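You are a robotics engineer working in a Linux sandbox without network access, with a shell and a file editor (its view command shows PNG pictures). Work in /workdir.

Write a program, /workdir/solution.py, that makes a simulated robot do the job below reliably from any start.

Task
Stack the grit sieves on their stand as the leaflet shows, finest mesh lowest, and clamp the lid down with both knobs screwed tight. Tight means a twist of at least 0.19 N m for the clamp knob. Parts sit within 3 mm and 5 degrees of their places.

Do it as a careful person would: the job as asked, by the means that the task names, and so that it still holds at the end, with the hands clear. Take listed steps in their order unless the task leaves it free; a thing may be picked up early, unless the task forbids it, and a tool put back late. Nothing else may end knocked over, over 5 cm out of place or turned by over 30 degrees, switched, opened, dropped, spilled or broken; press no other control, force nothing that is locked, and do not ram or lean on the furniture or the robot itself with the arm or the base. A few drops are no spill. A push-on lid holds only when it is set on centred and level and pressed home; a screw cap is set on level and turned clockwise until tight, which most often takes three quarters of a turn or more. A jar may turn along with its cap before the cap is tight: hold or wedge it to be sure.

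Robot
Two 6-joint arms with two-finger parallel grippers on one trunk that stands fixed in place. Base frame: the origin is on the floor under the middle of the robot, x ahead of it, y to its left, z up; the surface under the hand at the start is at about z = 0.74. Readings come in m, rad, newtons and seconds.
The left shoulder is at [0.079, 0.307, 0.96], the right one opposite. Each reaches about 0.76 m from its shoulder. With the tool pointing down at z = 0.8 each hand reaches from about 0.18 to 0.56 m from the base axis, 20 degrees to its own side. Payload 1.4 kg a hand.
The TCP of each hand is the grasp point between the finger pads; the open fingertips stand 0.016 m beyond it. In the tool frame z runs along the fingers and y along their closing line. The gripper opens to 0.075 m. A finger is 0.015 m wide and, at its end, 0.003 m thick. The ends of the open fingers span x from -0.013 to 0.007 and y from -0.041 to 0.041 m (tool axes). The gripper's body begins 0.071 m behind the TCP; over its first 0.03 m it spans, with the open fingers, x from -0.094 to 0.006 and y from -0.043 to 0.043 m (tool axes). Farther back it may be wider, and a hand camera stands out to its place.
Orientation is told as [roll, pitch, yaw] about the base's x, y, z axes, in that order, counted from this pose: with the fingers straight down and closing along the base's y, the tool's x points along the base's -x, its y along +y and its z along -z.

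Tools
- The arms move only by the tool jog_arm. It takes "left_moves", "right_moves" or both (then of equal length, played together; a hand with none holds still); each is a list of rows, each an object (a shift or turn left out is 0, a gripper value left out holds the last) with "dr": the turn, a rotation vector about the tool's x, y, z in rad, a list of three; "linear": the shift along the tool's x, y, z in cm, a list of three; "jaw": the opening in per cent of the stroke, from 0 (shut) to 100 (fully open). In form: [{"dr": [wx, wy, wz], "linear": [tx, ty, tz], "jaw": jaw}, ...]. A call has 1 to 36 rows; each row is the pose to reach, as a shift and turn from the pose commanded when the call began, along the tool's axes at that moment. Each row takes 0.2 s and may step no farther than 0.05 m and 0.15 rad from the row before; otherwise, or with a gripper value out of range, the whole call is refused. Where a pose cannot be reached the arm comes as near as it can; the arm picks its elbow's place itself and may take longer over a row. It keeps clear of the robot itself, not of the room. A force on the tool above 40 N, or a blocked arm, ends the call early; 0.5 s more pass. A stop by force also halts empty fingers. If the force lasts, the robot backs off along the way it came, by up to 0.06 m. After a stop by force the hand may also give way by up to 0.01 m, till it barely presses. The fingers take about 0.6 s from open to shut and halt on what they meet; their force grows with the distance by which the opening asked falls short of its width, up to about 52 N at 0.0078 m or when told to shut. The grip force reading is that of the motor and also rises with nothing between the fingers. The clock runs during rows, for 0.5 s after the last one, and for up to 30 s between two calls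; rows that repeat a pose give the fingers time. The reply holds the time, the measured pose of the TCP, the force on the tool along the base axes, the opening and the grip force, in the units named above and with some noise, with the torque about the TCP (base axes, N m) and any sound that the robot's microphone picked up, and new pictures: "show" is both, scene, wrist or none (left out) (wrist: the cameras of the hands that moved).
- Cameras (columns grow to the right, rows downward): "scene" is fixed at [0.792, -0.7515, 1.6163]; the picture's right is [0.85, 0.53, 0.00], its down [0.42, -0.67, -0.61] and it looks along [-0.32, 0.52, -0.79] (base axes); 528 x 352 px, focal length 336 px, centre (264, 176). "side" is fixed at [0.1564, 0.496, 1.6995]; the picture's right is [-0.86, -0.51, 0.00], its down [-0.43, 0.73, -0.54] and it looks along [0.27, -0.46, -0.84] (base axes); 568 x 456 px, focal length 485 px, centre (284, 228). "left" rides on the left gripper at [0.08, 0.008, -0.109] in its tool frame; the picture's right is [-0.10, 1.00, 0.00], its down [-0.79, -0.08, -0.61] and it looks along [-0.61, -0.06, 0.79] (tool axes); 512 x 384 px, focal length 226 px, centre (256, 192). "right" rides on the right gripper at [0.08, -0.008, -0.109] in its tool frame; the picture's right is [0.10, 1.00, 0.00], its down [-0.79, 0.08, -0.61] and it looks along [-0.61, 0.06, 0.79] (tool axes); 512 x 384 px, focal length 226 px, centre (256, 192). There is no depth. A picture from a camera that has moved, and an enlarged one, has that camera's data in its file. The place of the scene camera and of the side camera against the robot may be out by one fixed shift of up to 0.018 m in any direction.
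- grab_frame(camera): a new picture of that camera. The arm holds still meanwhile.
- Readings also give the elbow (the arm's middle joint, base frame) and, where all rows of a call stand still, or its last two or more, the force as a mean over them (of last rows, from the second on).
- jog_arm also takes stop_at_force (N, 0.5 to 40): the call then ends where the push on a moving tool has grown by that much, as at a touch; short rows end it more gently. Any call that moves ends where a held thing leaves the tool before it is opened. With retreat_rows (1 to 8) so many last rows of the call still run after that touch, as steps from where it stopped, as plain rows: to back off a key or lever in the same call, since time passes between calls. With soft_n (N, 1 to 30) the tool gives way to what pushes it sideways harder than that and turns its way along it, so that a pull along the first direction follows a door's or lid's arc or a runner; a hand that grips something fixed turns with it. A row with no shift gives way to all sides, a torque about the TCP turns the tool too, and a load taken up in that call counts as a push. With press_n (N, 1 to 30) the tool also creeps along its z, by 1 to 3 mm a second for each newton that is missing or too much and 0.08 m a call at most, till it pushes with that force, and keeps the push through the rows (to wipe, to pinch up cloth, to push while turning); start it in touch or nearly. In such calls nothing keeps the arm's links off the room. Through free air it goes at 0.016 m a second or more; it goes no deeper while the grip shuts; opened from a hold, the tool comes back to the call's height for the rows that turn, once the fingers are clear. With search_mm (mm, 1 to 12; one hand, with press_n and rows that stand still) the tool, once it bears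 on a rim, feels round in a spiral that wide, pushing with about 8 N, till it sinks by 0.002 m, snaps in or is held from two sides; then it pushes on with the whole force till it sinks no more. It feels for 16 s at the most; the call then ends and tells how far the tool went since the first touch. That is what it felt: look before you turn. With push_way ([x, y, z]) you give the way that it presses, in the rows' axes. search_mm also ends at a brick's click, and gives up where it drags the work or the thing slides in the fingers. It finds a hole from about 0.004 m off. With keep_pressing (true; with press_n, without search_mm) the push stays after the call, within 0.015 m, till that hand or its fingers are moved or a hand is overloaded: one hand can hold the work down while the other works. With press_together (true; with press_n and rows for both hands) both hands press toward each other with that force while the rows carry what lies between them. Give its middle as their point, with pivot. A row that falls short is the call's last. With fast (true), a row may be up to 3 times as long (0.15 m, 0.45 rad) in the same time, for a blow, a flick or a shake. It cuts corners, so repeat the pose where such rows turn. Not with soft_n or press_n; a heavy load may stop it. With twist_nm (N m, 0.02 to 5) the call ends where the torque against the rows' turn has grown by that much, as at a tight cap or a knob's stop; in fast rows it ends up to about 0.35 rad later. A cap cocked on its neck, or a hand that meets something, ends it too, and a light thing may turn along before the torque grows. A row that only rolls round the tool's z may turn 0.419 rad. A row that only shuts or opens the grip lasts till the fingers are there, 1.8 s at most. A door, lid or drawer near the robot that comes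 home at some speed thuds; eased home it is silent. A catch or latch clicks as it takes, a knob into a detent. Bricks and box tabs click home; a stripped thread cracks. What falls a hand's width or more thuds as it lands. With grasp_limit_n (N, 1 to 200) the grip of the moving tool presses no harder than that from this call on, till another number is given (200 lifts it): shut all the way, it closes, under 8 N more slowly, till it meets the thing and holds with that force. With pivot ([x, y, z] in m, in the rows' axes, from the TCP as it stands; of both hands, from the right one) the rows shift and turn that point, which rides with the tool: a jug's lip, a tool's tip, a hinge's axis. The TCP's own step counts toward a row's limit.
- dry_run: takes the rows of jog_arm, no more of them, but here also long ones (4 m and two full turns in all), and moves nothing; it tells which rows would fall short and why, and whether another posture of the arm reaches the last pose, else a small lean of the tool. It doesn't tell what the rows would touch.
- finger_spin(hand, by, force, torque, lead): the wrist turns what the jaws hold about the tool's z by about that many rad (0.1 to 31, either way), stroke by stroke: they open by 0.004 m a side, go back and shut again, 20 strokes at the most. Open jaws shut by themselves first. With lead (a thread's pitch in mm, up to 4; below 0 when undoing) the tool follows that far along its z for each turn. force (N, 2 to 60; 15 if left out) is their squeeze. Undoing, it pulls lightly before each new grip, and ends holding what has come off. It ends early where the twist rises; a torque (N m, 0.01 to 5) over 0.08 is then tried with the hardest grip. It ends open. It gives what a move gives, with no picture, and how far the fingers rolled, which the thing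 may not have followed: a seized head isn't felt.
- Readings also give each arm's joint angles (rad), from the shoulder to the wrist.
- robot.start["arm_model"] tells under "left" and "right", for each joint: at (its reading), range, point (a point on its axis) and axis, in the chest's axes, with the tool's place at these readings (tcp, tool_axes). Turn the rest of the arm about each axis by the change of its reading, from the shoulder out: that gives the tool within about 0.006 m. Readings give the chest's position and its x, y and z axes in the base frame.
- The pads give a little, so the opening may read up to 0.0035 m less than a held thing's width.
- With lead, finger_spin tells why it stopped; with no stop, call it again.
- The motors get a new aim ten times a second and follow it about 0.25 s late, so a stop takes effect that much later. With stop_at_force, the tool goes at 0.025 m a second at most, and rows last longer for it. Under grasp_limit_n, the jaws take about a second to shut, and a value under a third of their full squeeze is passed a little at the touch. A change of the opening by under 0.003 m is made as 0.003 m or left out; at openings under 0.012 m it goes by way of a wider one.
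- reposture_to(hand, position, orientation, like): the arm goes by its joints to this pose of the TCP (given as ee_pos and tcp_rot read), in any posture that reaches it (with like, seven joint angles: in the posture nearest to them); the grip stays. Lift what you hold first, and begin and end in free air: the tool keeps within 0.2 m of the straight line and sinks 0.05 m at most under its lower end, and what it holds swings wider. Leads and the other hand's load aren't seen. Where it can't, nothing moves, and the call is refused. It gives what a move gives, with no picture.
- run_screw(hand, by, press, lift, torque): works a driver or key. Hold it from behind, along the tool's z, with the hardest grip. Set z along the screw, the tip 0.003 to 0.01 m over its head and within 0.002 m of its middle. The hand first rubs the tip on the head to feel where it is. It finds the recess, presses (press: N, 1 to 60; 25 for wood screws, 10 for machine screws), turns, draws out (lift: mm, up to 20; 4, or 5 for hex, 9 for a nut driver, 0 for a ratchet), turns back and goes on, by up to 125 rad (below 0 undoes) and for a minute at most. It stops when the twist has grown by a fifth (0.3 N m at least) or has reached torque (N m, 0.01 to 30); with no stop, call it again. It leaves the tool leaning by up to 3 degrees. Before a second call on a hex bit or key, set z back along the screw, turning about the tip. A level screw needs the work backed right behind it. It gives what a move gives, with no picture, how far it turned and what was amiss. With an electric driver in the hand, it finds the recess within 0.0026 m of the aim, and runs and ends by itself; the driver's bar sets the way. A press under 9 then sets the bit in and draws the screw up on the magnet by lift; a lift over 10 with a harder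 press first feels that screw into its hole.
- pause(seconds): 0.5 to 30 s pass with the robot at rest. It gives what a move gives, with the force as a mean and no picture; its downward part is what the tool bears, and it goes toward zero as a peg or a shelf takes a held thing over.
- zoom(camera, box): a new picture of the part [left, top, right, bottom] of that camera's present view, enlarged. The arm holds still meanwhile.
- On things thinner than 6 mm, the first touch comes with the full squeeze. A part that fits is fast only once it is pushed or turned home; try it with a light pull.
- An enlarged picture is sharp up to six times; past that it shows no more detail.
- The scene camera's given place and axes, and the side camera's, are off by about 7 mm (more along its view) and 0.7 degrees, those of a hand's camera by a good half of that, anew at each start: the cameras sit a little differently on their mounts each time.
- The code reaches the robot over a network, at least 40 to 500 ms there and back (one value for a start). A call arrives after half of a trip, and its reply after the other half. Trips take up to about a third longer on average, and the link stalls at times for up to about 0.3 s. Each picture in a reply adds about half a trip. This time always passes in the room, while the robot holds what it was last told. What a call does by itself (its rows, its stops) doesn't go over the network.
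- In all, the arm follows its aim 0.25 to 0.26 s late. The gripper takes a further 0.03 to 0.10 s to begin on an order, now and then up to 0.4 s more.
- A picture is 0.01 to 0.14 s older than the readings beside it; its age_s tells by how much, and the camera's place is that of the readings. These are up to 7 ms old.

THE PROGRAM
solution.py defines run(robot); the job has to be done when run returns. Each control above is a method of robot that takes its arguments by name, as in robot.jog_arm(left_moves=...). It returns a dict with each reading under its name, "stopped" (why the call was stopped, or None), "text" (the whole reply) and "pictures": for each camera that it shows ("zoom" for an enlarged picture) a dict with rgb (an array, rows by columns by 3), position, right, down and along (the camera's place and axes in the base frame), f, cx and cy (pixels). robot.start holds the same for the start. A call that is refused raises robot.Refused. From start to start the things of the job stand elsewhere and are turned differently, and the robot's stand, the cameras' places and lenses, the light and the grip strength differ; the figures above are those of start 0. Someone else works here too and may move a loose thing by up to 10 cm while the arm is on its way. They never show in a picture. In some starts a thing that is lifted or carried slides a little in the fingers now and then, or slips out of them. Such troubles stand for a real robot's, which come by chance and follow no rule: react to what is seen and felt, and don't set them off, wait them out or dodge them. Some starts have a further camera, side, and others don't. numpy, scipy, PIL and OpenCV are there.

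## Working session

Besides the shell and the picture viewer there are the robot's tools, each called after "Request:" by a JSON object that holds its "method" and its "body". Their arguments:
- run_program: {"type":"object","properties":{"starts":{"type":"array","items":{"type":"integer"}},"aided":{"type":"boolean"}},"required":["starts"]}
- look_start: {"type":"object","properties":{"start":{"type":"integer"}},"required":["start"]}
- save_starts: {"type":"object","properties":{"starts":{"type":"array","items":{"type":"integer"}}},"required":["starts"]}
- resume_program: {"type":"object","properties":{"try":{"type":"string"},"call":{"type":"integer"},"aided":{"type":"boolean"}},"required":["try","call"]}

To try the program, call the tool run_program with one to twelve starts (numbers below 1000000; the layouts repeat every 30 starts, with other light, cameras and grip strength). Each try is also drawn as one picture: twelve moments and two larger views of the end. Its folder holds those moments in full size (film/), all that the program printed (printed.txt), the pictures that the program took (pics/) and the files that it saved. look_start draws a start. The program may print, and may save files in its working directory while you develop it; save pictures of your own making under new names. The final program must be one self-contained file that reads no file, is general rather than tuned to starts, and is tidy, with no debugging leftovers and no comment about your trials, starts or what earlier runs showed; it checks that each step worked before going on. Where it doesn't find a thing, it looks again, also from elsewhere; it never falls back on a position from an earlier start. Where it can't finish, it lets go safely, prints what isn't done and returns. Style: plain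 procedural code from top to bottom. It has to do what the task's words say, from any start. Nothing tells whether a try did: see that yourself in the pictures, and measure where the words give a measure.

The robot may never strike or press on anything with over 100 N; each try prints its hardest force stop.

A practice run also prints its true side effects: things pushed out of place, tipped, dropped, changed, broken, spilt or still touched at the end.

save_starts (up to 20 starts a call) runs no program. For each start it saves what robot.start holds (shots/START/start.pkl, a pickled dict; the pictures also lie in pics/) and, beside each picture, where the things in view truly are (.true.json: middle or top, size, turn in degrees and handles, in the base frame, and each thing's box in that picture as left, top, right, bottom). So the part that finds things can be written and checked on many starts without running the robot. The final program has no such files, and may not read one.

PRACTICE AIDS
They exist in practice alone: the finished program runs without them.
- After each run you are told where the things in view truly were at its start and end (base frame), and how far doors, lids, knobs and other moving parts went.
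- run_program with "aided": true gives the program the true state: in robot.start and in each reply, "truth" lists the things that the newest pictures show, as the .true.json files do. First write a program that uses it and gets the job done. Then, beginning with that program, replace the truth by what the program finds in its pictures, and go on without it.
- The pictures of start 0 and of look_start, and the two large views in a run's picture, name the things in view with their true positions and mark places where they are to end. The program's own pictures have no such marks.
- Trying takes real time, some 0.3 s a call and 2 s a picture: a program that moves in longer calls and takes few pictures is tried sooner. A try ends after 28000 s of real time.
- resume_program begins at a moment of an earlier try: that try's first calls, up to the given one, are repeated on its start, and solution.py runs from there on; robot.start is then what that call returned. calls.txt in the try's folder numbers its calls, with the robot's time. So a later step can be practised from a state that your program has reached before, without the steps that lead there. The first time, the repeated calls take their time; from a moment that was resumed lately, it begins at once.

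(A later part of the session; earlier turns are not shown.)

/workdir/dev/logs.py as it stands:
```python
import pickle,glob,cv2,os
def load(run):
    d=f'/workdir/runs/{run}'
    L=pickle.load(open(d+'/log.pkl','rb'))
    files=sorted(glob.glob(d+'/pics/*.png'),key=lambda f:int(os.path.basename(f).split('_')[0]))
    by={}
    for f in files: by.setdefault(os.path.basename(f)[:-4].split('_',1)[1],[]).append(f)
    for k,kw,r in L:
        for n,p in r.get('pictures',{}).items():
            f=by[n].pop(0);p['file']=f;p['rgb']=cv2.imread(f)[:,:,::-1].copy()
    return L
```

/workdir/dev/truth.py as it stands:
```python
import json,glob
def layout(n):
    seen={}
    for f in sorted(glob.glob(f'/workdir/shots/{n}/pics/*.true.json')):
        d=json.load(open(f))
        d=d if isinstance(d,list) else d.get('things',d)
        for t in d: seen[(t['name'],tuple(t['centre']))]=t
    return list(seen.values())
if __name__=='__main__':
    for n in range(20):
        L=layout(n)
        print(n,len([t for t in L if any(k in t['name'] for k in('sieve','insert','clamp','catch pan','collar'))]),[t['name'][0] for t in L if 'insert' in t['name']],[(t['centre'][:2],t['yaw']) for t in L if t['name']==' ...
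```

```bash
cd /workdir/dev; cat src/80_handle.py src/90_tighten.py src/95_run.py; cat devlog.py
```

```text
# ---------------------------------------------------------------- taking and setting down

def outline_of(thing, T):
    return carry(T, hull_points(thing.name))


def check_hold(job, view):
    """Measure how the part sits in the fingers, where it may have slid or turned; returns whether it was seen."""
    arm = view.arm
    tool, T = tool_pose(arm), held_pose(arm)
    x, y, z = inv(arm.eye)[:3, :3].T
    lever = carry(inv(arm.hold @ arm.eye), shape_of(arm.part.name).middle) - carry(inv(arm.eye), PAD)
    slides = np.array([np.r_[0.004 * x, 0, 0, 0], np.r_[0.004 * z, 0, 0, 0], 0.1 * np.r_[np.cross(y, lever), y]])
    fit = sight(job, view, arm.part, T, 0.002, 0.002, 0.03)
    slid = sight(job, view, arm.part, T, 0.001, 0.001, 0.02, slides=slides)
    if slid and (not fit or slid.score > fit.score + 0.03):
        fit = slid
    if fit:
        arm.hold = inv(facing(arm.part, fit.world, np.cross(tool[:3, 1], UP))) @ tool
    return fit is not None


def back_off(job, arm, rise):
    straight(job, arm, shifted(tool_pose(arm), UP * rise), settle=1)


def take(job, thing, move):
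    """Pick the thing up as planned; returns whether it is in the hand."""
    arm, grip, name = move.arm, grip_of(thing.name), thing.name
    planned, rise, hover = thing.T, rise_at(name, thing.T), shape_of(name).height - grip.tip + 0.01
    if not travel(job, arm, shifted(move.tool, UP * rise), grip.opening):
        return False
    if on_table(planned):
        before = [other.T for other in job.things]
        scan(job, look(job, arm))
        if any(np.linalg.norm((other.T - T)[:3, 3]) > 0.008 for other, T in zip(job.things, before)):
            return False
    for height in (hover, 0):
        view = look(job, arm, outline_of(thing, thing.T))
        fit = sight(job, view, thing, thing.T, 0.003, 0.003, 0.02)
        if not fit or fit.score < 0.35:
            back_off(job, arm, rise - hover if not height else 0)
            thing.lost = True
            return False
        if on_table(planned):
            add_sighting(job, view, name, fit, thing)
            calibrate(job)
        seen = camera_of(view) @ fit.T
        tool = nudged(move.tool, np.r_[(seen - planned)[:3, 3], 0, 0, logm(seen[:3, :3] @ planned[:3, :3].T)[2]], planned[:3, 3])
        if height:
            straight(job, arm, shifted(tool, UP * height))
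    blocked_way = straight(job, arm, shifted(tool, UP * hover), settle=0) or straight(job, arm, tool, stop_at_force=12)
    if not blocked_way:
        set_jaw(job, arm, 0)
    trace('width', 1000 * arm.width)  #dev
    if blocked_way or not 0.4 * grip.width < arm.width < grip.width + 0.004:
        set_jaw(job, arm, grip.opening)
        back_off(job, arm, rise)
        return False
    arm.part, arm.hold = thing, move.hold
    straight(job, arm, shifted(tool, UP * rise))
    if arm.part:
        check_hold(job, look(job, arm, outline_of(thing, held_pose(arm))))
    return arm.part is not None


def step_aside(job, arm):
    """The shortest shift of the hand from which the held bar leaves both studs in sight, or None."""
    tool = tool_pose(arm)
    view = Record(f=arm.lens.f, centre=arm.lens.centre, free=np.ones(arm.lens.size[::-1].astype(int), np.float32))
    hide_gripper(view, inv(arm.eye), arm.width)
    tips = carry(job.stand.T, np.vstack([circle(0.007, z, 8) + [x, 0, 0] for x in (-POST, POST) for z in (0.235, STUD_TOP)]))
    shifts = [side * tool[:3, 1] + back * np.cross(UP, tool[:3, 1]) + up * UP
              for side in np.arange(-0.08, 0.081, 0.01) for back in np.arange(-0.02, 0.061, 0.01) for up in (0, 0.02, 0.04)]
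    for shift in sorted(shifts, key=np.linalg.norm):
        seen = in_sight(view, carry(inv(shifted(tool, shift) @ arm.eye), tips), [(SHAPES['bar'], inv(arm.hold @ arm.eye))])
        if seen.all() and joint_room(motor_angles(arm, shifted(tool, 1.25 * shift))) > 0.02:
            return shift
    return None


def see_stand(job, arm):
    """The stand's pose as the hand sees it now, or None. With the bar it looks from aside, on its way in."""
    tool = tool_pose(arm)
    shift = step_aside(job, arm) if arm.part.name == 'bar' else None
    trace('aside', shift)  #dev
    if shift is not None:
        if not go(job, arm, shifted(tool, 1.25 * shift)) or straight(job, arm, shifted(tool, shift), step=0.004):
            return None
    view = look(job, arm, carry(job.stand.T, np.array([(x, 0, z) for x in (-0.09, 0.09) for z in (0, STUD_TOP)])))
    fit = sight(job, view, job.stand, job.stand.T, 0.003, 0.003, 0.01)
    if fit and shift is not None:
        straight(job, arm, shifted(tool, (fit.world - job.stand.T)[:3] @ [0, 0, SHOULDER, 1]), step=0.006)
    return fit and fit.world


def line_up(job, arm, aim, host, offset):
    """Bring the held part just above its seat by what the camera shows; returns the pose to lower it to, or None.

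    A ring is set toward the stand's axis as far as its seat allows, so that the stack grows straight.
    """
    thing, seat = arm.part, inv(host.T) @ aim
    grip, doubt = grip_of(thing.name), (0.0013, 0.0013, 0.002) if thing.name == 'knob' else (0.003, 0.003, 0.01)
    clear = grip.sink + 0.004
    stand = None if thing.name == 'knob' or 'insert' in thing.name else see_stand(job, arm)
    if thing.name in ('pan', 'bar') and stand is None:
        return None
    for tries in range(6):
        if not arm.part:
            return None
        view = look(job, arm, np.vstack([outline_of(thing, held_pose(arm)), outline_of(thing, aim)]))
        if not check_hold(job, view):
            return None
        fit = Record(world=stand) if thing.name == 'bar' else sight(job, view, host, host.T, *doubt)
        if not fit:
            return None
        T = fit.world @ seat
        if tries == 0 and host is not job.stand and stand is not None:
            lean = (carry(stand, UP * (aim[2, 3] - TABLE)) - T[:3, 3]) * [1, 1, 0]
            trace('lean', 1000 * lean)  #dev
            offset = offset + lean * min(1, 0.001 / np.linalg.norm(lean))
        aim = upright(*(T[:3, 3] + offset), yaw_of(T))
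        miss = (held_pose(arm) - aim)[:3, 3] - UP * clear
        trace('miss', np.round(1000 * miss, 1), 'tilt', np.degrees(tilt_of(held_pose(arm))), 'yaw', np.degrees(yaw_of(inv(aim) @ held_pose(arm))))  #dev
        if abs(miss[2]) < 0.003 and np.hypot(*miss[:2]) < grip.slack + 0.00015 * tries and tilt_of(held_pose(arm)) < 0.02:
            break
        if settle(job, arm, shifted(aim, UP * clear) @ arm.hold):
            return None
    return aim


def lower(job, arm, aim):
    """Lower the held part straight down to the height of `aim`; returns whether it got there level."""
    drop = held_pose(arm)[2, 3] - aim[2, 3] + 0.002
    straight(job, arm, shifted(tool_pose(arm), -UP * drop), step=0.004, stop_at_force=12)
    if not arm.part or not check_hold(job, look(job, arm, outline_of(arm.part, aim))):
        return False
    trace('down', np.round(1000 * (held_pose(arm) - aim)[:3, 3], 1), 'tilt', np.degrees(tilt_of(held_pose(arm))))  #dev
    return held_pose(arm)[2, 3] < aim[2, 3] + 0.003 and tilt_of(held_pose(arm)) < 0.03


def put(job, arm, place, host=None, offset=np.zeros(3)):
    """Set the held part down at the place, lined up with its host if it has one; returns whether it was let go there."""
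    thing, grip, rise = arm.part, grip_of(arm.part.name), rise_at(arm.part.name, place)
    ease, tools = rate(job, arm, thing, place, arm.hold[None])
    if ease.max() == -np.inf or not travel(job, arm, shifted(tools[0, ease.argmax()], UP * rise)):
        return False
    aim = tools[0, ease.argmax()] @ inv(arm.hold)
    if host:
        aim = line_up(job, arm, aim, host, offset)
    else:
        check_hold(job, look(job, arm, outline_of(thing, held_pose(arm))))
        straight(job, arm, shifted(aim, UP * 0.012) @ arm.hold, stop_at_force=12)
    stages = (0.018, 0) if host and thing.name == 'bar' else (0,)
    if aim is None or not all(arm.part and lower(job, arm, shifted(aim, UP * stage)) for stage in stages):
        back_off(job, arm, place[2, 3] + rise - held_pose(arm)[2, 3])
        return False
    arm.part = None
    set_jaw(job, arm, grip.opening)
    move_spot(job, thing, upright(*aim[:2, 3], place[2, 3], yaw_of(aim)))
    back_off(job, arm, rise)
    view = look(job, arm, outline_of(thing, aim))
    fit = sight(job, view, thing, aim, 0.003, 0.003, 0.04)
    if not fit:
        thing.lost = True
    elif (np.linalg.norm((fit.world - aim)[:2, 3]) > 0.006 or tilt_of(fit.world) > 0.055
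          or fit.world[2, 3] > aim[2, 3] + (0.006 if 'insert' in thing.name else 0.003)):
        trace('NOT SEATED')  #dev
        move_spot(job, thing, fit.world)
    else:
        thing.seated = host is not None
        if 'insert' not in thing.name or not host:
            add_sighting(job, view, thing.name, fit, thing)
            calibrate(job)
    return True


def put_aside(job, arm):
    """Set the held part down at a free place on the table nearby; returns whether the hand is empty."""
    thing = arm.part
    places = [T for T in rests(job, thing) if on_table(T)]
    places.sort(key=lambda T: np.linalg.norm((T - held_pose(arm))[:2, 3]))
    for T in [T for T in places if rate(job, arm, thing, T, arm.hold[None])[0].max() > 0][:5]:
        if arm.part:
            put(job, arm, T)
    return arm.part is None


def drag(job, bar):
    """Turn the bar on the table with the fingertips; returns whether there was a way to."""
    way = best_drag(job, bar)
    if way.merit == -np.inf or not travel(job, way.arm, shifted(way.first, UP * 0.07), 0):
        return False
    if not straight(job, way.arm, way.first, stop_at_force=8):
        straight(job, way.arm, way.last, stop_at_force=8)
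    back_off(job, way.arm, 0.07)
    bar.lost = True
    return search(job, bar, way.arm)


def let_go(job, arm):
    """Empty the hand: at a free place if one can be reached, else by lowering the part until it touches."""
    if arm.part and not put_aside(job, arm):
        straight(job, arm, shifted(tool_pose(arm), UP * (TABLE - held_pose(arm)[2, 3])), stop_at_force=6)
        arm.part = None
        set_jaw(job, arm, min(arm.width + 0.016, STROKE))
        back_off(job, arm, 0.06)


def bring(job, thing, host, x, z):
    """Seat the thing on its host, at x along the stand and z above the table; returns whether it sits there."""
    arm = job.arms[0]
    for attempt in range(12):
        checkpoint(job)  #dev
        if thing.seated or thing.lost and not search(job, thing, arm):
            break
        goal = upright(*carry(host.T, np.array([x, 0, 0]))[:2], TABLE + z, yaw_of(host.T))
        move = next_move(job, thing, goal, attempt)
        if move is None:
            if thing.name == 'bar' and on_table(thing.T) and drag(job, thing):
                continue
            break
        arm = move.arm
        if take(job, thing, move):
            for along, across in (0, 0), (-0.5, 0), (0.7, 0), (-1.5, 0), (0, 1), (0, -1), (2, 0):
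                if arm.part:
                    y = tool_pose(arm)[:3, 1]
                    put(job, arm, move.place, host if move.place is goal else None, 0.0015 * (along * np.cross(y, UP) + across * y))
            if arm.part and not put_aside(job, arm):
                break
    return thing.seated


# ---------------------------------------------------------------- tightening the knobs

KNOB_SEAT, THREAD, LEAD = 0.233, 0.0075, 0.00125
# The twist aimed at lies well over the 0.19 N m that count as tight, and under what turns the stand on the table.
TIGHT = 0.32


def best_swing(job, knob):
    """The arm, its hold on the knob, and the two headings between which it turns the knob with the most ease."""
    T, holds, swings = upright(*knob.T[:2, 3], TABLE + KNOB_SEAT), holds_for('knob'), []
    for arm in job.arms:
        for hold, ease in zip(holds, rate(job, arm, knob, T, holds)[0]):
            for count in range(4, 13):
                worst = np.min([np.roll(ease, -k) for k in range(count + 1)], 0)
                swings.append(Record(arm=arm, hold=hold, low=HEADINGS[worst.argmax()], high=HEADINGS[worst.argmax()] + HEADINGS[count],
                                     merit=min(worst.max(), 0.35) + 0.04 * count - 0.7 * np.arccos(-hold[2, 2])))
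    return max(swings, key=lambda swing: swing.merit)


def tool_on(swing, place, heading):
    return upright(*place, heading) @ swing.hold


def heading_in(swing):
    middle = (swing.low + swing.high) / 2
    return middle + yaw_of(upright(0, 0, 0, -middle) @ tool_pose(swing.arm) @ inv(swing.hold))


def swing_to(job, swing, place, end, step, **options):
    """Take the hand round the knob's axis to the heading `end`; returns why it was stopped, if it was."""
    start = heading_in(swing)
    headings = np.r_[np.linspace(start, end, int(abs(end - start) / step) + 2)[1:], end, end]
    return follow(job, swing.arm, tool_on(swing, place, headings), **options)


def twist_of(swing):
    """The torque against a clockwise turn, about the knob's axis."""
    return (swing.arm.torque + np.cross(tool_pose(swing.arm)[:3, :3] @ -PAD, swing.arm.force))[2]


def wind(job, swing, place):
    """Turn the knob clockwise stroke by stroke, in small steps once it bears; returns whether the twist says it is tight."""
    arm, grip = swing.arm, GRIPS['knob']
    turns, bears, idle = 0.0, False, [0.0]
    for _ in range(int(9 * 2 * np.pi / (swing.high - swing.low))):
        set_jaw(job, arm, 0)
        if abs(arm.width - grip.width) > 0.004:
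            return False
        start, twists = heading_in(swing), [0.0]
        if not bears:
            stopped = swing_to(job, swing, place, swing.low, 0.1, twist_nm=0.25)
            idle.append(twist_of(swing))
            twists.append(TIGHT if stopped else idle[-1] - np.median(idle))
        for _ in range(int((start - swing.low) / 0.035) * bears):
            tool = tool_pose(arm)
            jog(job, arm, [motor_angles(arm, nudged(tool, np.r_[0, 0, 0, -0.035 * UP], carry(tool, PAD)))] * 3)
            twists.append(twist_of(swing) - max(np.median(idle), 0))
            trace('twist', twists[-1], 'F', arm.force, 'at', np.degrees(heading_in(swing) - start))  #dev
            if np.mean(twists[-2:]) > TIGHT and min(twists[-2:]) > 0.85 * TIGHT:
                trace('TIGHT', 'turns', turns, 'idle', np.median(idle), twists[-2:], arm.force)  #dev
                return True
        bears, turn = twists[-1] > 0.15, (start - heading_in(swing)) / (2 * np.pi)
        turns += turn  #dev
        trace('stroke', turns, 'twist', twists[-1], 'F', arm.force, 'off', 1000 * ((tool_pose(arm) @ inv(swing.hold))[:3, 3] - place))  #dev
        place = np.r_[place[:2], max(place[2] - LEAD * turn, TABLE + KNOB_SEAT)]
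        jog(job, arm, [arm.q] * 3, grip.opening)
        if swing_to(job, swing, place, swing.high, 0.14):
            return False
    return False


def tighten(job, knob):
    """Screw a knob that rests on its stud down onto the bar; returns whether it is felt to be tight and seen to be down."""
    opening = GRIPS['knob'].opening
    for attempt in range(3):
        checkpoint(job)  #dev
        swing = best_swing(job, knob)
        arm, middle = swing.arm, (swing.low + swing.high) / 2
        trace('plan', 'tighten', arm.hand, 'stops 0 merit', swing.merit, 'pitch', np.degrees(np.arccos(-swing.hold[2, 2])), 'range', np.degrees(swing.high - swing.low))  #dev
        if swing.merit == -np.inf or not travel(job, arm, tool_on(swing, knob.T[:3, 3] + UP * 0.026, middle), opening):
            return False
        for height in (0.018, 0):
            fit = sight(job, look(job, arm, outline_of(knob, knob.T)), knob, knob.T, 0.003, 0.003, 0.02)
            if not fit:
                return False
            move_spot(job, knob, upright(*fit.world[:3, 3]))
            straight(job, arm, tool_on(swing, knob.T[:3, 3] + UP * height, middle), stop_at_force=12)
        tight = not swing_to(job, swing, knob.T[:3, 3], swing.high, 0.14) and wind(job, swing, knob.T[:3, 3])
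        set_jaw(job, arm, opening)
        back_off(job, arm, 0.026)
        seat = upright(*knob.T[:2, 3], TABLE + KNOB_SEAT)
        fit = sight(job, look(job, arm, outline_of(knob, seat)), knob, seat, 0.003, 0.003, 0.02)
        if fit:
            move_spot(job, knob, upright(*fit.world[:3, 3]))
            if tight and knob.T[2, 3] < seat[2, 3] + 0.003:
                return True
    return False


# ---------------------------------------------------------------- the job

# Each step: the part, its place along the stand, and the height of its foot above the table.
STEPS = [('pan', 0, BASE)] + [step for level, colour in enumerate(('red', 'yellow', 'green', 'blue')) for step in (
    ('frame', 0, 0.042 + 0.028 * level), (colour + ' insert', 0, 0.05 + 0.028 * level))] + [
    ('collar', 0, 0.154), ('lid', 0, 0.19), ('bar', 0, SHOULDER)] + [('knob', x, KNOB_SEAT + THREAD) for x in (-POST, POST)]


def assemble(job):
    """Do the steps in order; returns what could not be done, or None."""
    missing = not job.things and survey(job)
    if missing:
        return 'could not find: ' + ', '.join(missing)
    for name, x, z in STEPS[len(job.stack):STOP]:
        thing = min((t for t in job.things if t.name == name and not t.seated),
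                    key=lambda t: np.linalg.norm((t.T - job.stand.T)[:2, 3]))
        rings = [t for t in job.stack if 'insert' not in t.name]
        if not bring(job, thing, job.stand if name in ('pan', 'bar', 'knob') else rings[-1], x, z):
            return 'could not seat the ' + name
        job.stack.append(thing)
    loose = [knob for knob in job.stack if knob.name == 'knob' and not tighten(job, knob)]
    return f'{len(loose)} of the knobs could not be tightened' if loose else None


def run(robot):
    job = Record(robot=robot, arms=[new_arm(robot.start, 'left', -1.0), new_arm(robot.start, 'right', 1.0)],
                 things=[], stack=[], sightings=[], sides=[])
    job = restored(job)  #dev
    trouble = assemble(job)
    checkpoint(job)  #dev
    for arm in job.arms:
        let_go(job, arm)
        park(job, arm)
    print('Not done: ' + trouble if trouble else 'The sieves are stacked and clamped.')


import pickle, time, traceback, sys
_TR = open('trace.txt', 'w'); _SN = [0]; _T0 = time.time(); _CALLS = [0]; _LAST = {}
def _fmt(x):
    if isinstance(x, (float, np.floating)): return '%.3g' % x if abs(x) < 1 else '%.1f' % x
    if isinstance(x, (np.ndarray, list, tuple)): return '[' + ' '.join(_fmt(v if not isinstance(v, (float, np.floating)) else round(float(v), 3)) for v in x) + ']'
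    return str(x)
def trace(*a, level=1):
    print(('%d ' % _CALLS[0]) + '  ' * (level - 1) + ' '.join(_fmt(x) for x in a), file=_TR, flush=True)
SIGHTS = []
def snap(view, thing, T, fit, covers, sds=None, options=None):
    SIGHTS.append(dict(call=_CALLS[0], no=_SN[0], name=thing.name, T=T, camera=camera_of(view), fit=fit, sds=sds, options=options, hand=view.arm.hand, eye=view.arm.eye, width=view.arm.width,
        held=view.arm.part and view.arm.part.name, covers=[([k for k, v in SHAPES.items() if v is s][0], C) for s, C in covers]))
    im = view.rgb[:, :, ::-1].astype(np.uint8).copy()
    if fit:
        for a in pixels(view, seen_edges(view, shape_of(thing.name), fit.T, covers)[0]):
            cv2.circle(im, tuple(np.round(a * 16).astype(int)), 8, (0, 255, 0), -1, cv2.LINE_AA, 4)
    name = 'v%04d_%d.jpg' % (_CALLS[0], _SN[0]); _SN[0] += 1
    if SNAPS: cv2.imwrite(name, im)
    sd = fit and 1000 * np.sqrt(np.diag(camera_of(view)[:3, :3] @ np.linalg.inv(fit.info + np.diag([1e4] * 3 + [1e3] * 3))[:3, :3] @ camera_of(view)[:3, :3].T))
    trace('see', thing.name, *(('none',) if not fit else ('sc %.2f sh %.2f' % (fit.score, fit.share), 'd', np.round(1000 * (fit.world - T)[:3, 3], 1), 'tilt %.1f' % np.degrees(tilt_of(fit.world)), 'sd', np.round(sd, 1))), name, level=2)
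SNAPS = True
LOG = []
def _strip(r):
    r = dict(r)
    r['pictures'] = {k: {a: b for a, b in p.items() if a != 'rgb'} for k, p in r.get('pictures', {}).items()}
    return r
class Spy:
    def __init__(s, robot):
        s._r = robot; s.start = robot.start; s.Refused = robot.Refused; LOG.append(('start', {}, _strip(robot.start)))
    def __getattr__(s, name):
        def f(**kw):
            _CALLS[0] += 1
            r = getattr(s._r, name)(**kw); LOG.append((name, kw, _strip(r)))
            if r.get('truth'): _LAST['truth'] = r['truth']
            for line in r.get('text', '').split('\n'):
                if 'sound' in line or 'heard' in line: trace('SOUND', line)
            return r
        return f
_run = run
def run(robot):
    try: _run(Spy(robot))
    except Exception: print(traceback.format_exc()[-1200:]); trace(traceback.format_exc())
    finally: trace('real time', time.time() - _T0, 'cpu', time.process_time()); pickle.dump(LOG, open('log.pkl', 'wb')); pickle.dump((globals().get('RESUME_AT', 0), SIGHTS), open('sights.pkl', 'wb'))
def checkpoint(job):
    robot, job.robot = job.robot, None
    pickle.dump(job, open('job%04d.pkl' % _CALLS[0], 'wb')); job.robot = robot
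def restored(job):
    if 'RESUME' not in globals(): return job
    import base64, zlib
    old = pickle.loads(zlib.decompress(base64.b64decode(RESUME))); old.robot = job.robot; _CALLS[0] = RESUME_AT
    return old
if 'RESUME' in globals():
    def new_arm(*a): return None
```

```bash
cd /workdir/dev; cat st.py; cat lib.py; ls /workdir/runs | tail -30; cat build.py; cat ms.py
```

```text
import sys,glob,re
"""python st.py RUN : one line per part"""
for d in sorted(glob.glob(f'/workdir/runs/{sys.argv[1]}*')):
    print('==',d.split('/')[-1],open(d+'/printed.txt').read().strip()[-100:]);line=''
    for l in open(d+'/trace.txt'):
        if re.match(r'\d+   ',l):
            if 'stopped' in l and 'left the tool' not in l and 'torque' not in l: line+=' STOP'
            if 'see' in l and 'none' in l: line+=' none'
            continue
        w=l.split()
        if len(w)<2: continue
        if w[1]=='plan':
            m=re.search(r'plan (.*) (left|right) stops (\d).*pitch (\S+)',l)
            if line: print(line)
            line=f'{w[0]:>4} {m[1][:6]:6} {m[2][0]}{m[4].split(".")[0]:2}'+('*' if m[3]!='0' else ' ')
        elif w[1]=='miss': line+=' m'
        elif w[1] in('lean','down'): line+=' '+w[1][0]+re.search(r'\[.*\]',l)[0]+(w[-1][:3] if w[1]=='down' else '')
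        elif w[1] in('DROPPED','NOT','SOUND','real','Traceback','TIGHT','turned','REFUSED'): line+=' '+' '.join(w[1:])[:70]
        elif w[1]=='MOVED':
            a,b=[[float(x) for x in g.split()] for g in re.findall(r'\[(.*?)\]',l)];line+=' MOVED(%s %d)'%(w[2],1000*((a[0]-b[0])**2+(a[1]-b[1])**2)**.5)
    print(line)
import sys,pickle,glob,os,time
sys.path.insert(0,'/workdir/dev')
for _f in sorted(glob.glob('/workdir/dev/src/*.py')):
    exec(compile(open(_f).read(),_f,'exec'))
from logs import load
from truth import layout
np.set_printoptions(precision=4,suppress=True,linewidth=170)
NAME={'sieve stand':'stand','catch pan':'pan','sieve frame':'frame','filling collar':'collar','sieve lid':'lid','clamp bar':'bar','clamp knob':'knob'}
for c in ('red','yellow','green','blue'): NAME[c+' mesh insert']=c+' insert'
def truth_parts(tr):
    return [(NAME[t['name']],upright(*t['centre'][:2],t['foot_top_z'][0],np.radians(t['yaw']))) for t in tr if t['name'] in NAME]
def overlay(view,items,k=1,mask=True):
    im=cv2.resize(view.rgb[:,:,::-1].astype(np.uint8),None,fx=k,fy=k,interpolation=cv2.INTER_CUBIC)
    if mask:
        cs,_=cv2.findContours(cv2.resize((view.free<.5).astype(np.uint8),None,fx=k,fy=k),cv2.RETR_LIST,cv2.CHAIN_APPROX_NONE)
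        cv2.drawContours(im,cs,-1,(255,0,255),1)
    for shape,T,col,*cov in items:
        uv=pixels(view,seen_edges(view,shape,T,cov[0] if cov else ())[0])
        for a in (uv+.5)*k-.5: cv2.circle(im,tuple(np.round(a*16).astype(int)),10,col,-1,cv2.LINE_AA,4)
    return im
def grid_save(ims,nc,path='/tmp/m.png'):
    ims=list(ims)
    while len(ims)%nc: ims.append(ims[0]*0)
    cv2.imwrite(path,np.vstack([np.hstack(ims[i:i+nc]) for i in range(0,len(ims),nc)]))
def sights(run):
    """yields (record, view, covers) of a run's traced sights"""
    L=load(run);at,S=pickle.load(open(f'/workdir/runs/{run}/sights.pkl','rb'))
    for s in S:
        s=Record(**s)
        def view(s=s):
            v=make_view(L[s.call-at][2]['pictures']['zoom']);hide_gripper(v,inv(s.eye),s.width+.002*bool(s.held));return v
        s.view=view;s.cov=[(SHAPES[k],T) for k,T in s.covers]
        yield s
def raw(run):
    """log (no pixels) and sights of a run; truth(call) gives the newest truth list"""
    L=pickle.load(open(f'/workdir/runs/{run}/log.pkl','rb'));at,S=pickle.load(open(f'/workdir/runs/{run}/sights.pkl','rb'))
    def truth(call,name,near):
        for c in range(call-at,-1,-1):
            ts=[t for t in L[c][2].get('truth') or [] if NAME.get(t['name'])==name]
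            if ts:
                t=min(ts,key=lambda t:np.linalg.norm(np.r_[t['centre'][:2],t['foot_top_z'][0]]-near));return np.r_[t['centre'][:2],t['foot_top_z'][0]],t
    return L,[Record(**s) for s in S],truth
009_start0
010_start0
011_start0
012_start0
012_start3
013_start0
013_start12
014_start0
015_start0
016_start0
017_start1
017_start10
017_start19
017_start3
017_start4
017_start6
018_start10
019_start10
020_start0
020_start11
020_start12
020_start13
020_start15
020_start16
020_start18
020_start2
020_start5
020_start7
020_start8
020_start9
import glob,sys,base64,zlib
"""python build.py [final | extra.py | STOP=n | RUN:CALL (resume from that checkpoint) ...]"""
text=''.join(open(f).read() for f in sorted(glob.glob('/workdir/dev/src/*.py')))
if sys.argv[1:]==['final']:
    text=''.join(l for l in text.splitlines(True) if not l.rstrip().endswith('#dev')).replace(':STOP]',':]')
else:
    text+='\nSTOP=None\n'
    for a in sys.argv[1:]:
        if '=' in a: text+=a+'\n'
        elif ':' in a:
            run,call=a.split(':');f,=glob.glob(f'/workdir/runs/{run}*/job{int(call):04d}.pkl')
            text+=f'RESUME_AT={int(call)}\nRESUME={base64.b64encode(zlib.compress(open(f,"rb").read())).decode()!r}\n'
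        else: text+='\n\n'+open(a).read()
    text+=open('/workdir/dev/devlog.py').read()
compile(text,'solution.py','exec')
open('/workdir/solution.py','w').write(text)
print(text.count('\n'),'lines')
import sys,glob,cv2,numpy as np
"""python ms.py cols scale run:no,no,.. ... : montage of traced views by their serial numbers"""
nc,k=int(sys.argv[1]),float(sys.argv[2]);ims=[]
for a in sys.argv[3:]:
    run,nos=a.split(':')
    for no in nos.split(','):
        f,=glob.glob(f'/workdir/runs/{run}/v*_{no}.jpg')
        im=cv2.resize(cv2.imread(f),(int(512*k),int(384*k)),interpolation=cv2.INTER_AREA if k<1 else cv2.INTER_CUBIC);cv2.putText(im,run[4:]+' '+f.split('/')[-1][1:-4],(3,14),0,.5,(0,255,255),1);ims.append(im)
while len(ims)%nc: ims.append(ims[0]*0)
cv2.imwrite('/tmp/m.png',np.vstack([np.hstack(ims[i:i+nc]) for i in range(0,len(ims),nc)]))
```

```bash
cd /workdir/dev; export OMP_NUM_THREADS=1; python st.py 020 2>&1 | cut -c1-200 | head -230
```

```text
== 020_start0 The sieves are stacked and clamped.
  48 pan    l30  m m m d[0.6 0.1 2.1]0.7
  73 frame  r40  l[-0.136 -0.586 0] m m m d[0.5 0.2 -0.1]0.2
  99 red in r10  m m m m d[-0.5 0.8 1.2]1.2
 127 frame  l30  l[-1.2 -0.139 0] m m m d[0.8 -0.4 0.7]0.1
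 153 yellow r5   m m m d[-0.5 0 1.7]1.9 m m d[-0 0.3 1.0]2.0 m m m d[-0.6 -0.8 0.4]1.5
 195 frame  l30  l[-1.3 0.534 -0] m m m m d[-0.3 0.1 0.4]0.1
 226 green  r10  m m d[-1.2 -0.4 1.2]1.3
 248 frame  l35  l[-0.265 0.317 -0] m m m d[-0.3 0.4 0.3]0.2
 275 blue i r10  m m d[0.1 0 1.0]0.3
 296 collar l35  l[-0.178 0.103 -0] m m d[-0.3 -0.1 0.4]0.2
 318 lid    r40  l[0.328 -0.134 -0] m m m d[0.3 0.5 -0.1]0.2
 343 bar    r40  m m d[-0.4 0.2 -2.1]0.2 d[-0.3 0.6 -0.6]0.3
 370 knob   r20  m m m m d[-0.9 -0.2 -0.8]0.1
 398 knob   r30  m m m d[0.1 0.3 -0.2]0.1
 423 tighte r20  TIGHT turns 6.0 idle 0.0263 [0.303 0.354] [-0.3 -0.6 2.4]
 537 tighte r30  TIGHT turns 6.1 idle 0.0176 [0.295 0.474] [0 -0.9 2.2] real time 3378.4 cpu 116.5
== 020_start11 The sieves are stacked and clamped.
  86 pan    r30  m m m m d[-0.5 0.3 0.3]0.3
 116 frame  l30  l[0.629 -1.3 -0] m m d[0.6 -0.2 0.2]0.4
 137 red in r45  m m d[0.5 0.3 -0.4]0.4
 159 frame  l30  l[-1.7 -1.1 -0] m m m m m d[0.6 -1.1 0.1]0.1
 192 yellow r50  m m d[-4.9 1.6 12.7]6.6 m m d[-6.1 1.1 13.2]5.5 m m m none none m m m m m m m m m m d[-3.5 -1.0 12.3]5.5 m m m m d[16.4 10.6 24.9]6.2 d[1.8 1.9 1.2]0.4
 299 yellow r45  m m m m m m m d[4.6 -0.3 6.4]8.4 m m m m m m m m m m d[-1.1 -0.4 13.6]0.9 m m m m d[-0.7 -0.5 -0]0.2
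 399 yellow l15  m m d[0.2 -0.3 0]1.8 m m m m d[0.9 -0.2 -1.3]1.7
 439 frame  l30  l[-1.5 -0.349 -0] m m m m d[0.7 -0.5 0.2]0.2
 469 green  l20  m m m m d[0 0.4 0.8]0.0
 497 frame  l30  l[-0.45 0.325 -0] m m m m m m d[0.1 -0.5 -0.4]0.0
 531 blue i r45  m m d[-0.6 0 -0.5]0.4
 552 collar l20  l[1.8 0.987 -0] m m d[-0.3 0.5 -0.7]0.0
 574 lid    r45  l[-1.4 -0.464 -0] m m d[-0.4 0.1 1.2]0.2
 597 bar    l45  m m d[0.2 -0 -0.9]0.2 d[0.4 -0.8 -0.6]0.1
 625 knob   l35  m m m m m d[-0.3 0.3 -0.9]0.2
 657 knob   r5 * d[-0.9 -0.8 -1.0]0.1
 676 knob   l25  m m d[-0.4 -0.1 -0.5]0.1
 697 tighte l40  TIGHT turns 6.0 idle 0.0164 [0.364 0.289] [-0.4 -0.6 2.1]
 827 tighte l25  TIGHT turns 6.0 idle 0.0322 [0.352 0.368] [0 -1.7 2.2] real time 3775.1 cpu 177.5
== 020_start12 The sieves are stacked and clamped.
  48 pan    l35  m m m d[-0.3 -0.8 -0.7]0.1
  75 frame  l40  l[0.635 0.979 0] m m m m d[-1.0 -0.6 0.6]0.2
 104 red in l20  m m d[0.5 -0.6 2.1]0.2
 125 frame  l30  l[0.764 1.5 0] m m d[-0.6 -0.3 0.7]0.0
 147 yellow l50  m m d[3.0 -2.0 4.7]4.1 m m m m m d[-0.5 -0 1.3]2.5 m m d[-0.8 -0.6 1.4]3.3 m m none none m m none none m m none none m m none none d[3.0 -0.8 1.2]0.1
 235 yellow l20  m m d[-2.7 1.3 1.0]1.3
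 256 frame  l30  l[0.042 1.6 -0] m m m d[-0.4 -0.6 -0.3]0.2
 281 green  l25  m m m d[-0 -0.9 0.9]0.1
 305 frame  l40  l[-0.47 0.655 -0] m m d[1.8 -0.4 -0.6]0.3
 326 blue i r0 * d[-0.2 -0.4 0.4]0.1
 345 blue i l25  m m m m m d[-0.2 -0.3 0.9]0.3
 379 collar l25  l[-2.5 1.1 -0] m m d[0.9 0.2 -0.3]0.0
 400 lid    r50  l[-3.3 -0.018 -0] m m m m d[0.7 1.3 0.1]0.1
 428 bar    r40  m m m m d[0.4 2.2 -2.2]0.3 d[1.3 2.4 -0.7]0.3
 460 knob   l35  m m m m d[-0.6 0.1 4.0]0.3 m m m m m m d[-0.5 -0.1 1.0]0.1
 508 knob   r40  m m m m d[0.2 0 4.3]0.3 m m m d[-0.6 -0.7 -0.3]0.2
 545 tighte l40  TIGHT turns 6.0 idle 0.038 [0.317 0.334] [0.2 -1.5 1.9]
 660 tighte l35  TIGHT turns 6.0 idle 0.0229 [0.385 0.375] [0.1 -1.1 1.3] real time 3417.5 cpu 134.4
== 020_start13 

== 020_start15 Not done: could not seat the knob
  48 pan    l35  MOVED(frame 20) m m d[0.2 -1.6 2.6]0.3
  71 frame  l40  MOVED(frame 60)
  73 frame  l40  l[5.7 -0.896 -0] m m d[1.2 -0.6 -0.3]0.0
  93 red in r40  m m m d[0.5 0.6 0.8]0.6
 119 frame  l40  l[2.7 -0.103 -0] m m d[-0.2 -0.8 0.1]0.0
 140 yellow r45  m m m m d[1.3 0.5 0.4]0.6
 168 frame  l40  l[-2.0 0.645 -0] m m d[0.5 -0.3 0.6]0.2
 191 green  l45  m m m d[1.3 -1.3 -0.7]0.2
 215 frame  l45  l[-3.3 2.0 -0] m m m m d[0.4 0 -0.4]0.0
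 245 blue i r45  m m d[-2.6 0.2 0.5]1.3
 266 collar l50  l[-3.5 1.8 0] m m m d[0.4 -0.1 0.1]0.4
 293 lid    r50  l[-3.1 1.2 -0] m m m m d[1.0 1.6 -0.3]0.1
 322 bar    l40* d[0.5 -2.0 -1.0]0.1
 341 bar    l80  m m m d[-0.3 0.4 0.4]0.1 d[0.2 0 1.4]0.3
 368 knob   r45  m m m m d[0.3 -0.1 4.9]0.6 m m m d[0.4 -0.2 4.0]0.7 m m m m m m d[-0.6 -0.7 4.3]0.4 m m m none m m m m m d[-0.2 -0.8 3.3]0.4 m m m m m m d[4.3 1.5 5.1]1.3 m m m m d[4.2 1.4 5.4]1.4 d[
 501 knob   r45  m m m m d[5.0 2.2 5.3]1.5 m m m m d[-0.3 0.3 4.4]0.4 m m m m m d[3.7 1.2 5.1]1.7 m m m m m d[-0.2 0.2 -0.1]0.2
 580 knob   r0 * d[-1.3 -0.4 -0.5]0.5
 598 knob   l45  m m m d[4.7 -1.6 5.5]1.5 m m m m d[-0.8 -0.2 3.8]0.1 m m m d[4.0 -1.5 5.4]1.6 m m m d[0.7 0.5 5.2]0.4 m m m d[3.1 -2.2 5.5]1.4 m m m m m m d[4.3 -1.1 5.2]1.4 m m m d[4.7 -1.6 2.7]1.1 
== 020_start16 The sieves are stacked and clamped.
  48 pan    l35  m m d[-0.7 0.7 -0.4]0.2
  70 frame  l30  l[0.278 -0.29 0] m m d[0.3 -0.6 0.2]0.1
  91 red in l45  m m m m d[-1.3 0.5 0.7]0.6
 120 frame  l30  l[-0.767 0.426 -0] m m d[1.2 -0.5 -0.5]0.1
 141 yellow l15  m m m d[0.1 -0.8 0.4]0.6
 165 frame  l30  MOVED(frame 78)
 175 frame  l30  l[-1.6 0.322 -0] m m d[0.8 -0.3 0.8]0.1
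 197 green  l25  m m d[-0.2 0.4 0.8]0.2
 218 frame  l40  SOUND heard: thud DROPPED frame [0.538 0.293 0.915] MOVED(frame 14)
 233 frame  l25  l[-2.1 1.4 0] m m d[0.3 -0.9 0.1]0.2
 254 blue i r45  m m d[0.1 -0.1 -0.8]0.5
 276 collar l20  l[-0.111 1.5 -0] m m d[-0.1 0.1 -0]0.1
 299 lid    r45  l[-1.2 0.118 -0] m m d[0.1 1.0 -0.8]0.2
 321 bar    l50  d[2.0 -1.0 -0.4]0.2
 340 bar    l30* d[0.5 -0.3 -0.2]0.4
 358 bar    r60  m m d[0.9 -0.2 -1.8]0.3 d[0.5 1.0 -0]0.2
 383 knob   l40  m m m d[3.5 -0.9 5.5]1.4 m m d[-1.5 0.8 0.2]0.0
 417 knob   l35  m m m d[-0.1 0.4 -0.1]0.7
 442 tighte l30  TIGHT turns 6.0 idle 0.0246 [0.284 0.369] [0 -0.5 1.9]
 559 tighte l40  TIGHT turns 6.0 idle 0.0297 [0.33 0.354] [-0.9 -0.3 2.9] real time 3598.8 cpu 120.0
== 020_start18 The sieves are stacked and clamped.
  48 pan    r30  m m m m d[-0.8 0.2 -0.3]0.2
  76 frame  l30  l[-0.063 -0.542 0] m m m m d[0.3 0.4 1.3]0.4
 107 red in r35  m m d[0.1 0.7 1.6]0.3
 129 frame  l35  l[-0.284 -0.058 -0] m m m m m m d[0.7 0.5 -0.5]0.1
 166 yellow l40  m m d[0.2 -0.4 1.0]0.3
 186 frame  r45  l[-2.5 -0.611 -0] m m m d[0.2 -1.3 -0.2]0.1
 211 green  l40  m m m d[4.1 -1.9 -0.5]1.9 m m m d[3.9 0.1 -0.9]1.9 m m d[5.2 -1.0 -0.2]1.9 m m d[4.5 0.1 -0.1]2.0 m m m d[3.6 -1.5 -0.1]0.4
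 274 frame  l35  l[-2.0 0.342 -0] m m m d[1.2 0.2 1.1]0.3
 299 blue i r45  m m d[2.2 1.3 6.5]6.5 m m m d[1.8 0.9 6.2]6.4 m m m d[0.9 -0.3 -0.3]0.2
 345 collar l40  l[-4.8 -0.734 -0] m m d[-0.1 -0.6 0.2]0.3
 368 lid    r45  l[-3.7 -0.29 -0] m m d[2.2 1.8 0.1]0.1
 389 bar    l40* d[1.7 -2.1 -0.3]0.3
 408 bar    r70  m m m d[-0.4 0.3 -0]0.1 d[-0.3 0.4 -0.2]0.0
 439 knob   r0 * d[-1.1 -0.2 -0.5]0.3
 457 knob   l40  m m m m STOP d[1.0 -0.4 7.1]0.4 m m d[-0.2 0.1 2.0]0.0 NOT SEATED
 493 knob   r55  m m m d[0.6 -0.1 7.7]0.4 m m m m m m d[-0.4 -0.4 1.3]0.2
 538 knob   r40  m m m d[0.4 -0.2 5.0]0.5 m m m none m m m d[3.6 1.6 5.5]1.0 m none m m m m m d[0.5 -1.2 5.2]0.5 m m m d[4.8 1.5 8.0]1.8 m m m m m d[4.4 1.7 5.4]1.2 d[2.5 0.4 -0.5]0.6
 643 knob   r40  m m m d[-0.5 -0.2 3.4]0.6 m m d[0.5 0.3 4.6]0.6 m m m m d[3.5 1.8 5.5]1.4 m m m none m m m m d[3.0 1.5 4.9]1.3 m m m m d[-1.5 -0.2 1.5]0.0
 731 tighte l45  TIGHT turns 6.0 idle 0.0276 [0.321 0.434] [0.9 -1.3 1.6]
 858 tighte r45  TIGHT turns 6.1 idle 0.0286 [0.326 0.384] [0.5 0 1.9] real time 4985.1 cpu 159.3
== 020_start2 The sieves are stacked and clamped.
  48 pan    r35  m m d[0.8 0.6 0.2]0.3
  70 frame  r40  l[-0.222 -0.041 -0] m m d[0.8 0.6 0.2]0.2
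  92 red in r15  m m d[-0.4 -1.3 1.4]0.5
 112 frame  r30  l[-1.1 0.222 0] m m d[0.3 0.3 0.7]0.4
 134 yellow r5   m m m d[-0.9 0.2 0.4]1.4
 157 frame  r30  l[0.505 -0.812 -0] m m d[-0.4 -0.7 0.1]0.1
 179 green  r10  m m d[-1.2 0.7 0.4]1.5
 200 frame  l50  l[-1.3 1.4 -0] m m m d[0.5 -0.9 0.7]0.5
 226 blue i r40  m m m d[0.8 0.3 1.5]0.4
 251 collar r45  l[-1.3 0.679 0] m m d[0.6 -0.5 0.3]0.2
 273 lid    r45  l[-1.4 -0.05 0] m m d[0.5 0.8 0.2]0.2 MOVED(bar 23)
 300 bar    r40* d[3.7 -0.6 -0.8]0.3
 318 bar    l70  m m m m m d[0.2 -0.4 1.2]0.5 d[0.9 -1.9 0.5]0.2
 355 knob   r25  m m d[-1.0 -0.2 -0.5]0.3
 377 knob   r25  m m m m d[-0.6 -0.3 0.5]0.1
 404 tighte r25  TIGHT turns 6.0 idle 0.0388 [0.319 0.364] [0.6 -1.9 4.0]
 526 tighte r30  TIGHT turns 6.0 idle 0.0512 [0.305 0.384] [0.7 -0.3 1.5] real time 3252.6 cpu 112.3
== 020_start5 The sieves are stacked and clamped.
  48 pan    l30  m m m d[-0.7 -0.2 -0.1]0.2
  75 frame  l30  l[0.515 0.162 -0] m m m m d[0.9 0.2 0.2]0.1
 102 red in r30  m m d[0.9 0.5 1.3]0.2
 123 frame  l30  l[-1.1 -0.137 -0] m m m m d[1.0 0.7 0.3]0.2
 151 yellow r35  m m d[-0.2 -0.4 1.7]0.2
 171 frame  l30  l[-2.1 -0.234 -0] m m d[-0.1 -0.1 1.2]0.3
 194 green  l30  m m STOP d[0.3 -0.1 1.9]0.2
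 215 frame  l0   l[-2.2 0.049 -0] m m m d[1.1 0.4 -0.7]0.3
 241 blue i l20  m m d[0.3 -1.2 0.7]0.5
 261 collar l5   l[-2.5 -0.155 -0] m m m d[0.5 0.2 -0.4]0.3
 287 lid    r40  l[-1.5 0.149 -0] m m d[0.5 0.3 -0.6]0.1
 310 bar    l20  m m d[-1.0 0.4 -0.9]0.0 d[3.4 0.4 -0.4]0.6
 337 knob   r10* d[0.5 0.4 -0.4]0.0
 356 knob   l20  m m m d[0 0.2 -0.3]0.1
 379 knob   r35  m m m m d[0.1 -0.8 2.9]0.3
 409 tighte l20  TIGHT turns 6.0 idle 0.0199 [0.326 0.357] [0.5 -1.2 2.5]
 543 tighte l5   TIGHT turns 6.0 idle 0.012 [0.321 0.346] [1.2 -2.3 -0.4] real time 3911.1 cpu 114.5
== 020_start7 The sieves are stacked and clamped.
  48 pan    r30  MOVED(pan 73)
  55 pan    r40  m m m d[-0 0.2 -0.4]0.2
  81 frame  l30  l[0.118 -0.811 0] m m d[1.5 0.1 0.5]0.0
 103 red in l5   m m m d[-1.1 -0.5 0.8]1.1
 126 frame  l30  l[-0.756 0.379 -0] m m m m m STOP d[-0.3 -0.3 2.2]0.1
 159 yellow l45  m m m d[-0.6 -0.4 -0.3]0.6
 183 frame  l30  l[2.1 0.37 0] m m d[0.8 -0 -0.3]0.2
 205 green  l15  m m m d[-1.4 0.5 1.2]1.3
 229 frame  l0   l[-1.7 1.9 0] m m m d[1.1 -0.3 1.5]0.3
 252 blue i r35  m m d[1.4 0.8 0.6]0.0
 274 collar l15  l[-1.8 1.2 -0] m m d[0.3 -0.2 -0.6]0.1
 297 lid    r35  l[-1.4 0.418 -0] m m m m d[1.0 0.5 -1.1]0.0
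 324 bar    l40  m m m d[0 0.2 -3.1]0.1 d[0.1 -0.2 -0.4]0.3
 356 knob   r0 * d[0.8 0.9 -0.5]0.5
 375 knob   l20  m m m d[0.1 -0.1 -0.7]0.1
 398 knob   r30  m m m m m d[-0.4 -0.5 1.3]0.1
 432 tighte l20  TIGHT turns 6.0 idle 0.0222 [0.289 0.394] [0.9 -0.9 0.7]
 548 tighte r30  TIGHT turns 6.0 idle 0.0262 [0.293 0.421] [1.5 0.6 2.4] real time 3469.2 cpu 112.1
== 020_start8 The sieves are stacked and clamped.
  48 pan    l40  MOVED(pan 72)
  59 pan    r45  m m m m m d[-0.5 -0.5 0.4]0.1
  94 frame  l40  l[0.205 0.055 0] m m m d[1.4 0.1 0.6]0.4
 120 red in l10  m m d[-1.0 -0.3 1.1]1.5
 140 frame  l40  l[-0.937 -0.496 -0] m m d[0.4 -0.5 0.1]0.3
 161 yellow l35  m m d[1.3 -0.8 1.4]0.1
 181 frame  l30  l[-0.369 0.919 -0] m m d[0.6 0.2 -0.2]0.1
 202 green  l15  m m m d[-1.0 -0.6 0.7]0.4
 225 frame  l25  l[-0.597 1.1 -0] m m d[-0.7 -0.1 0.3]0.0
 246 blue i r50 
 248 blue i r50 
 249 blue i r50 
 250 blue i r50 
 251 blue i r50 
 252 blue i r5 * d[-2.0 0.4 -0.2]0.0
 270 blue i l15  m m m d[-0.3 -0.2 0.5]0.3
 294 collar l20  l[0.078 0.215 -0] m m m d[1.0 1.2 -1.1]0.2
 319 lid    l45  l[-1.5 -0.707 -0] m m d[0.5 -1.1 -0.4]0.1
 341 bar    r40  m m m m d[0.8 1.2 -1.7]0.2 d[1.4 1.6 -0.3]0.4
 376 knob   r20* d[-0.2 -0.2 -0.2]0.0
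 394 knob   l30  m m m d[-1.2 0.2 -0.1]0.0
 419 knob   r40  m m m m m m d[-0.3 -1.0 -0.1]0.1
 455 tighte l30  STOP TIGHT turns 6.0 idle 0.0204 [0.299 0.369] [0.9 -1.2 2.1]
 583 tighte l30  TIGHT turns 6.0 idle 0.0338 [0.405 0.334] [-0.3 0.4 -0.2] real time 3395.1 cpu 126.1
== 020_start9 The sieves are stacked and clamped.
  48 pan    r35  m m m d[0.1 -0.8 -0.5]0.1
  74 frame  r35  l[-0.198 0.356 0] m m m d[0.9 1.0 0.8]0.4
  98 red in r45  m m d[1.0 -0.4 -0.6]0.3
 119 frame  l30  l[0.594 -1.6 -0] m m d[0.1 -1.2 -0.2]0.0
 140 yellow l35  m m m d[0.8 -0.1 0.8]0.0
 165 frame  l30  l[-0.736 1.8 -0] m m m d[0.1 -1.2 -0.5]0.0
 190 green  l10  m m d[0.5 0.3 0.7]0.1
 209 frame  l35  l[-0.3 1.5 -0] m m d[0.1 -0.5 0.1]0.4
 229 blue i r45  m m d[1.4 1.1 0.2]0.4
 251 collar l15  l[-1.1 0.038 -0] m m m d[0.1 0.3 0.4]0.0
 277 lid    r45  l[-0.847 -0.856 -0] m m d[0.5 0.2 -0.3]0.3
 300 bar    r40* d[1.1 -0 0.5]0.1
 318 bar    l55  m m m d[-0.2 0.4 -1.0]0.2 d[-0.6 0.5 0.2]0.0
 348 knob   l30  m m m d[-0.1 0.1 3.3]0.6 m m d[-0.5 0.1 0.3]0.1
 381 knob   r25* d[-0.1 0.8 -0.7]0.1
 400 knob   l20  m m m d[-1.3 0.1 -0.7]0.1
 422 tighte l30  TIGHT turns 6.1 idle 0.023 [0.352 0.414] [-0.5 -2.4 -0.3]
 539 tighte l20  TIGHT turns 6.0 idle 0.0181 [0.293 0.348] [1.5 -0.7 1.3] real time 3548.8 cpu 120.6
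```

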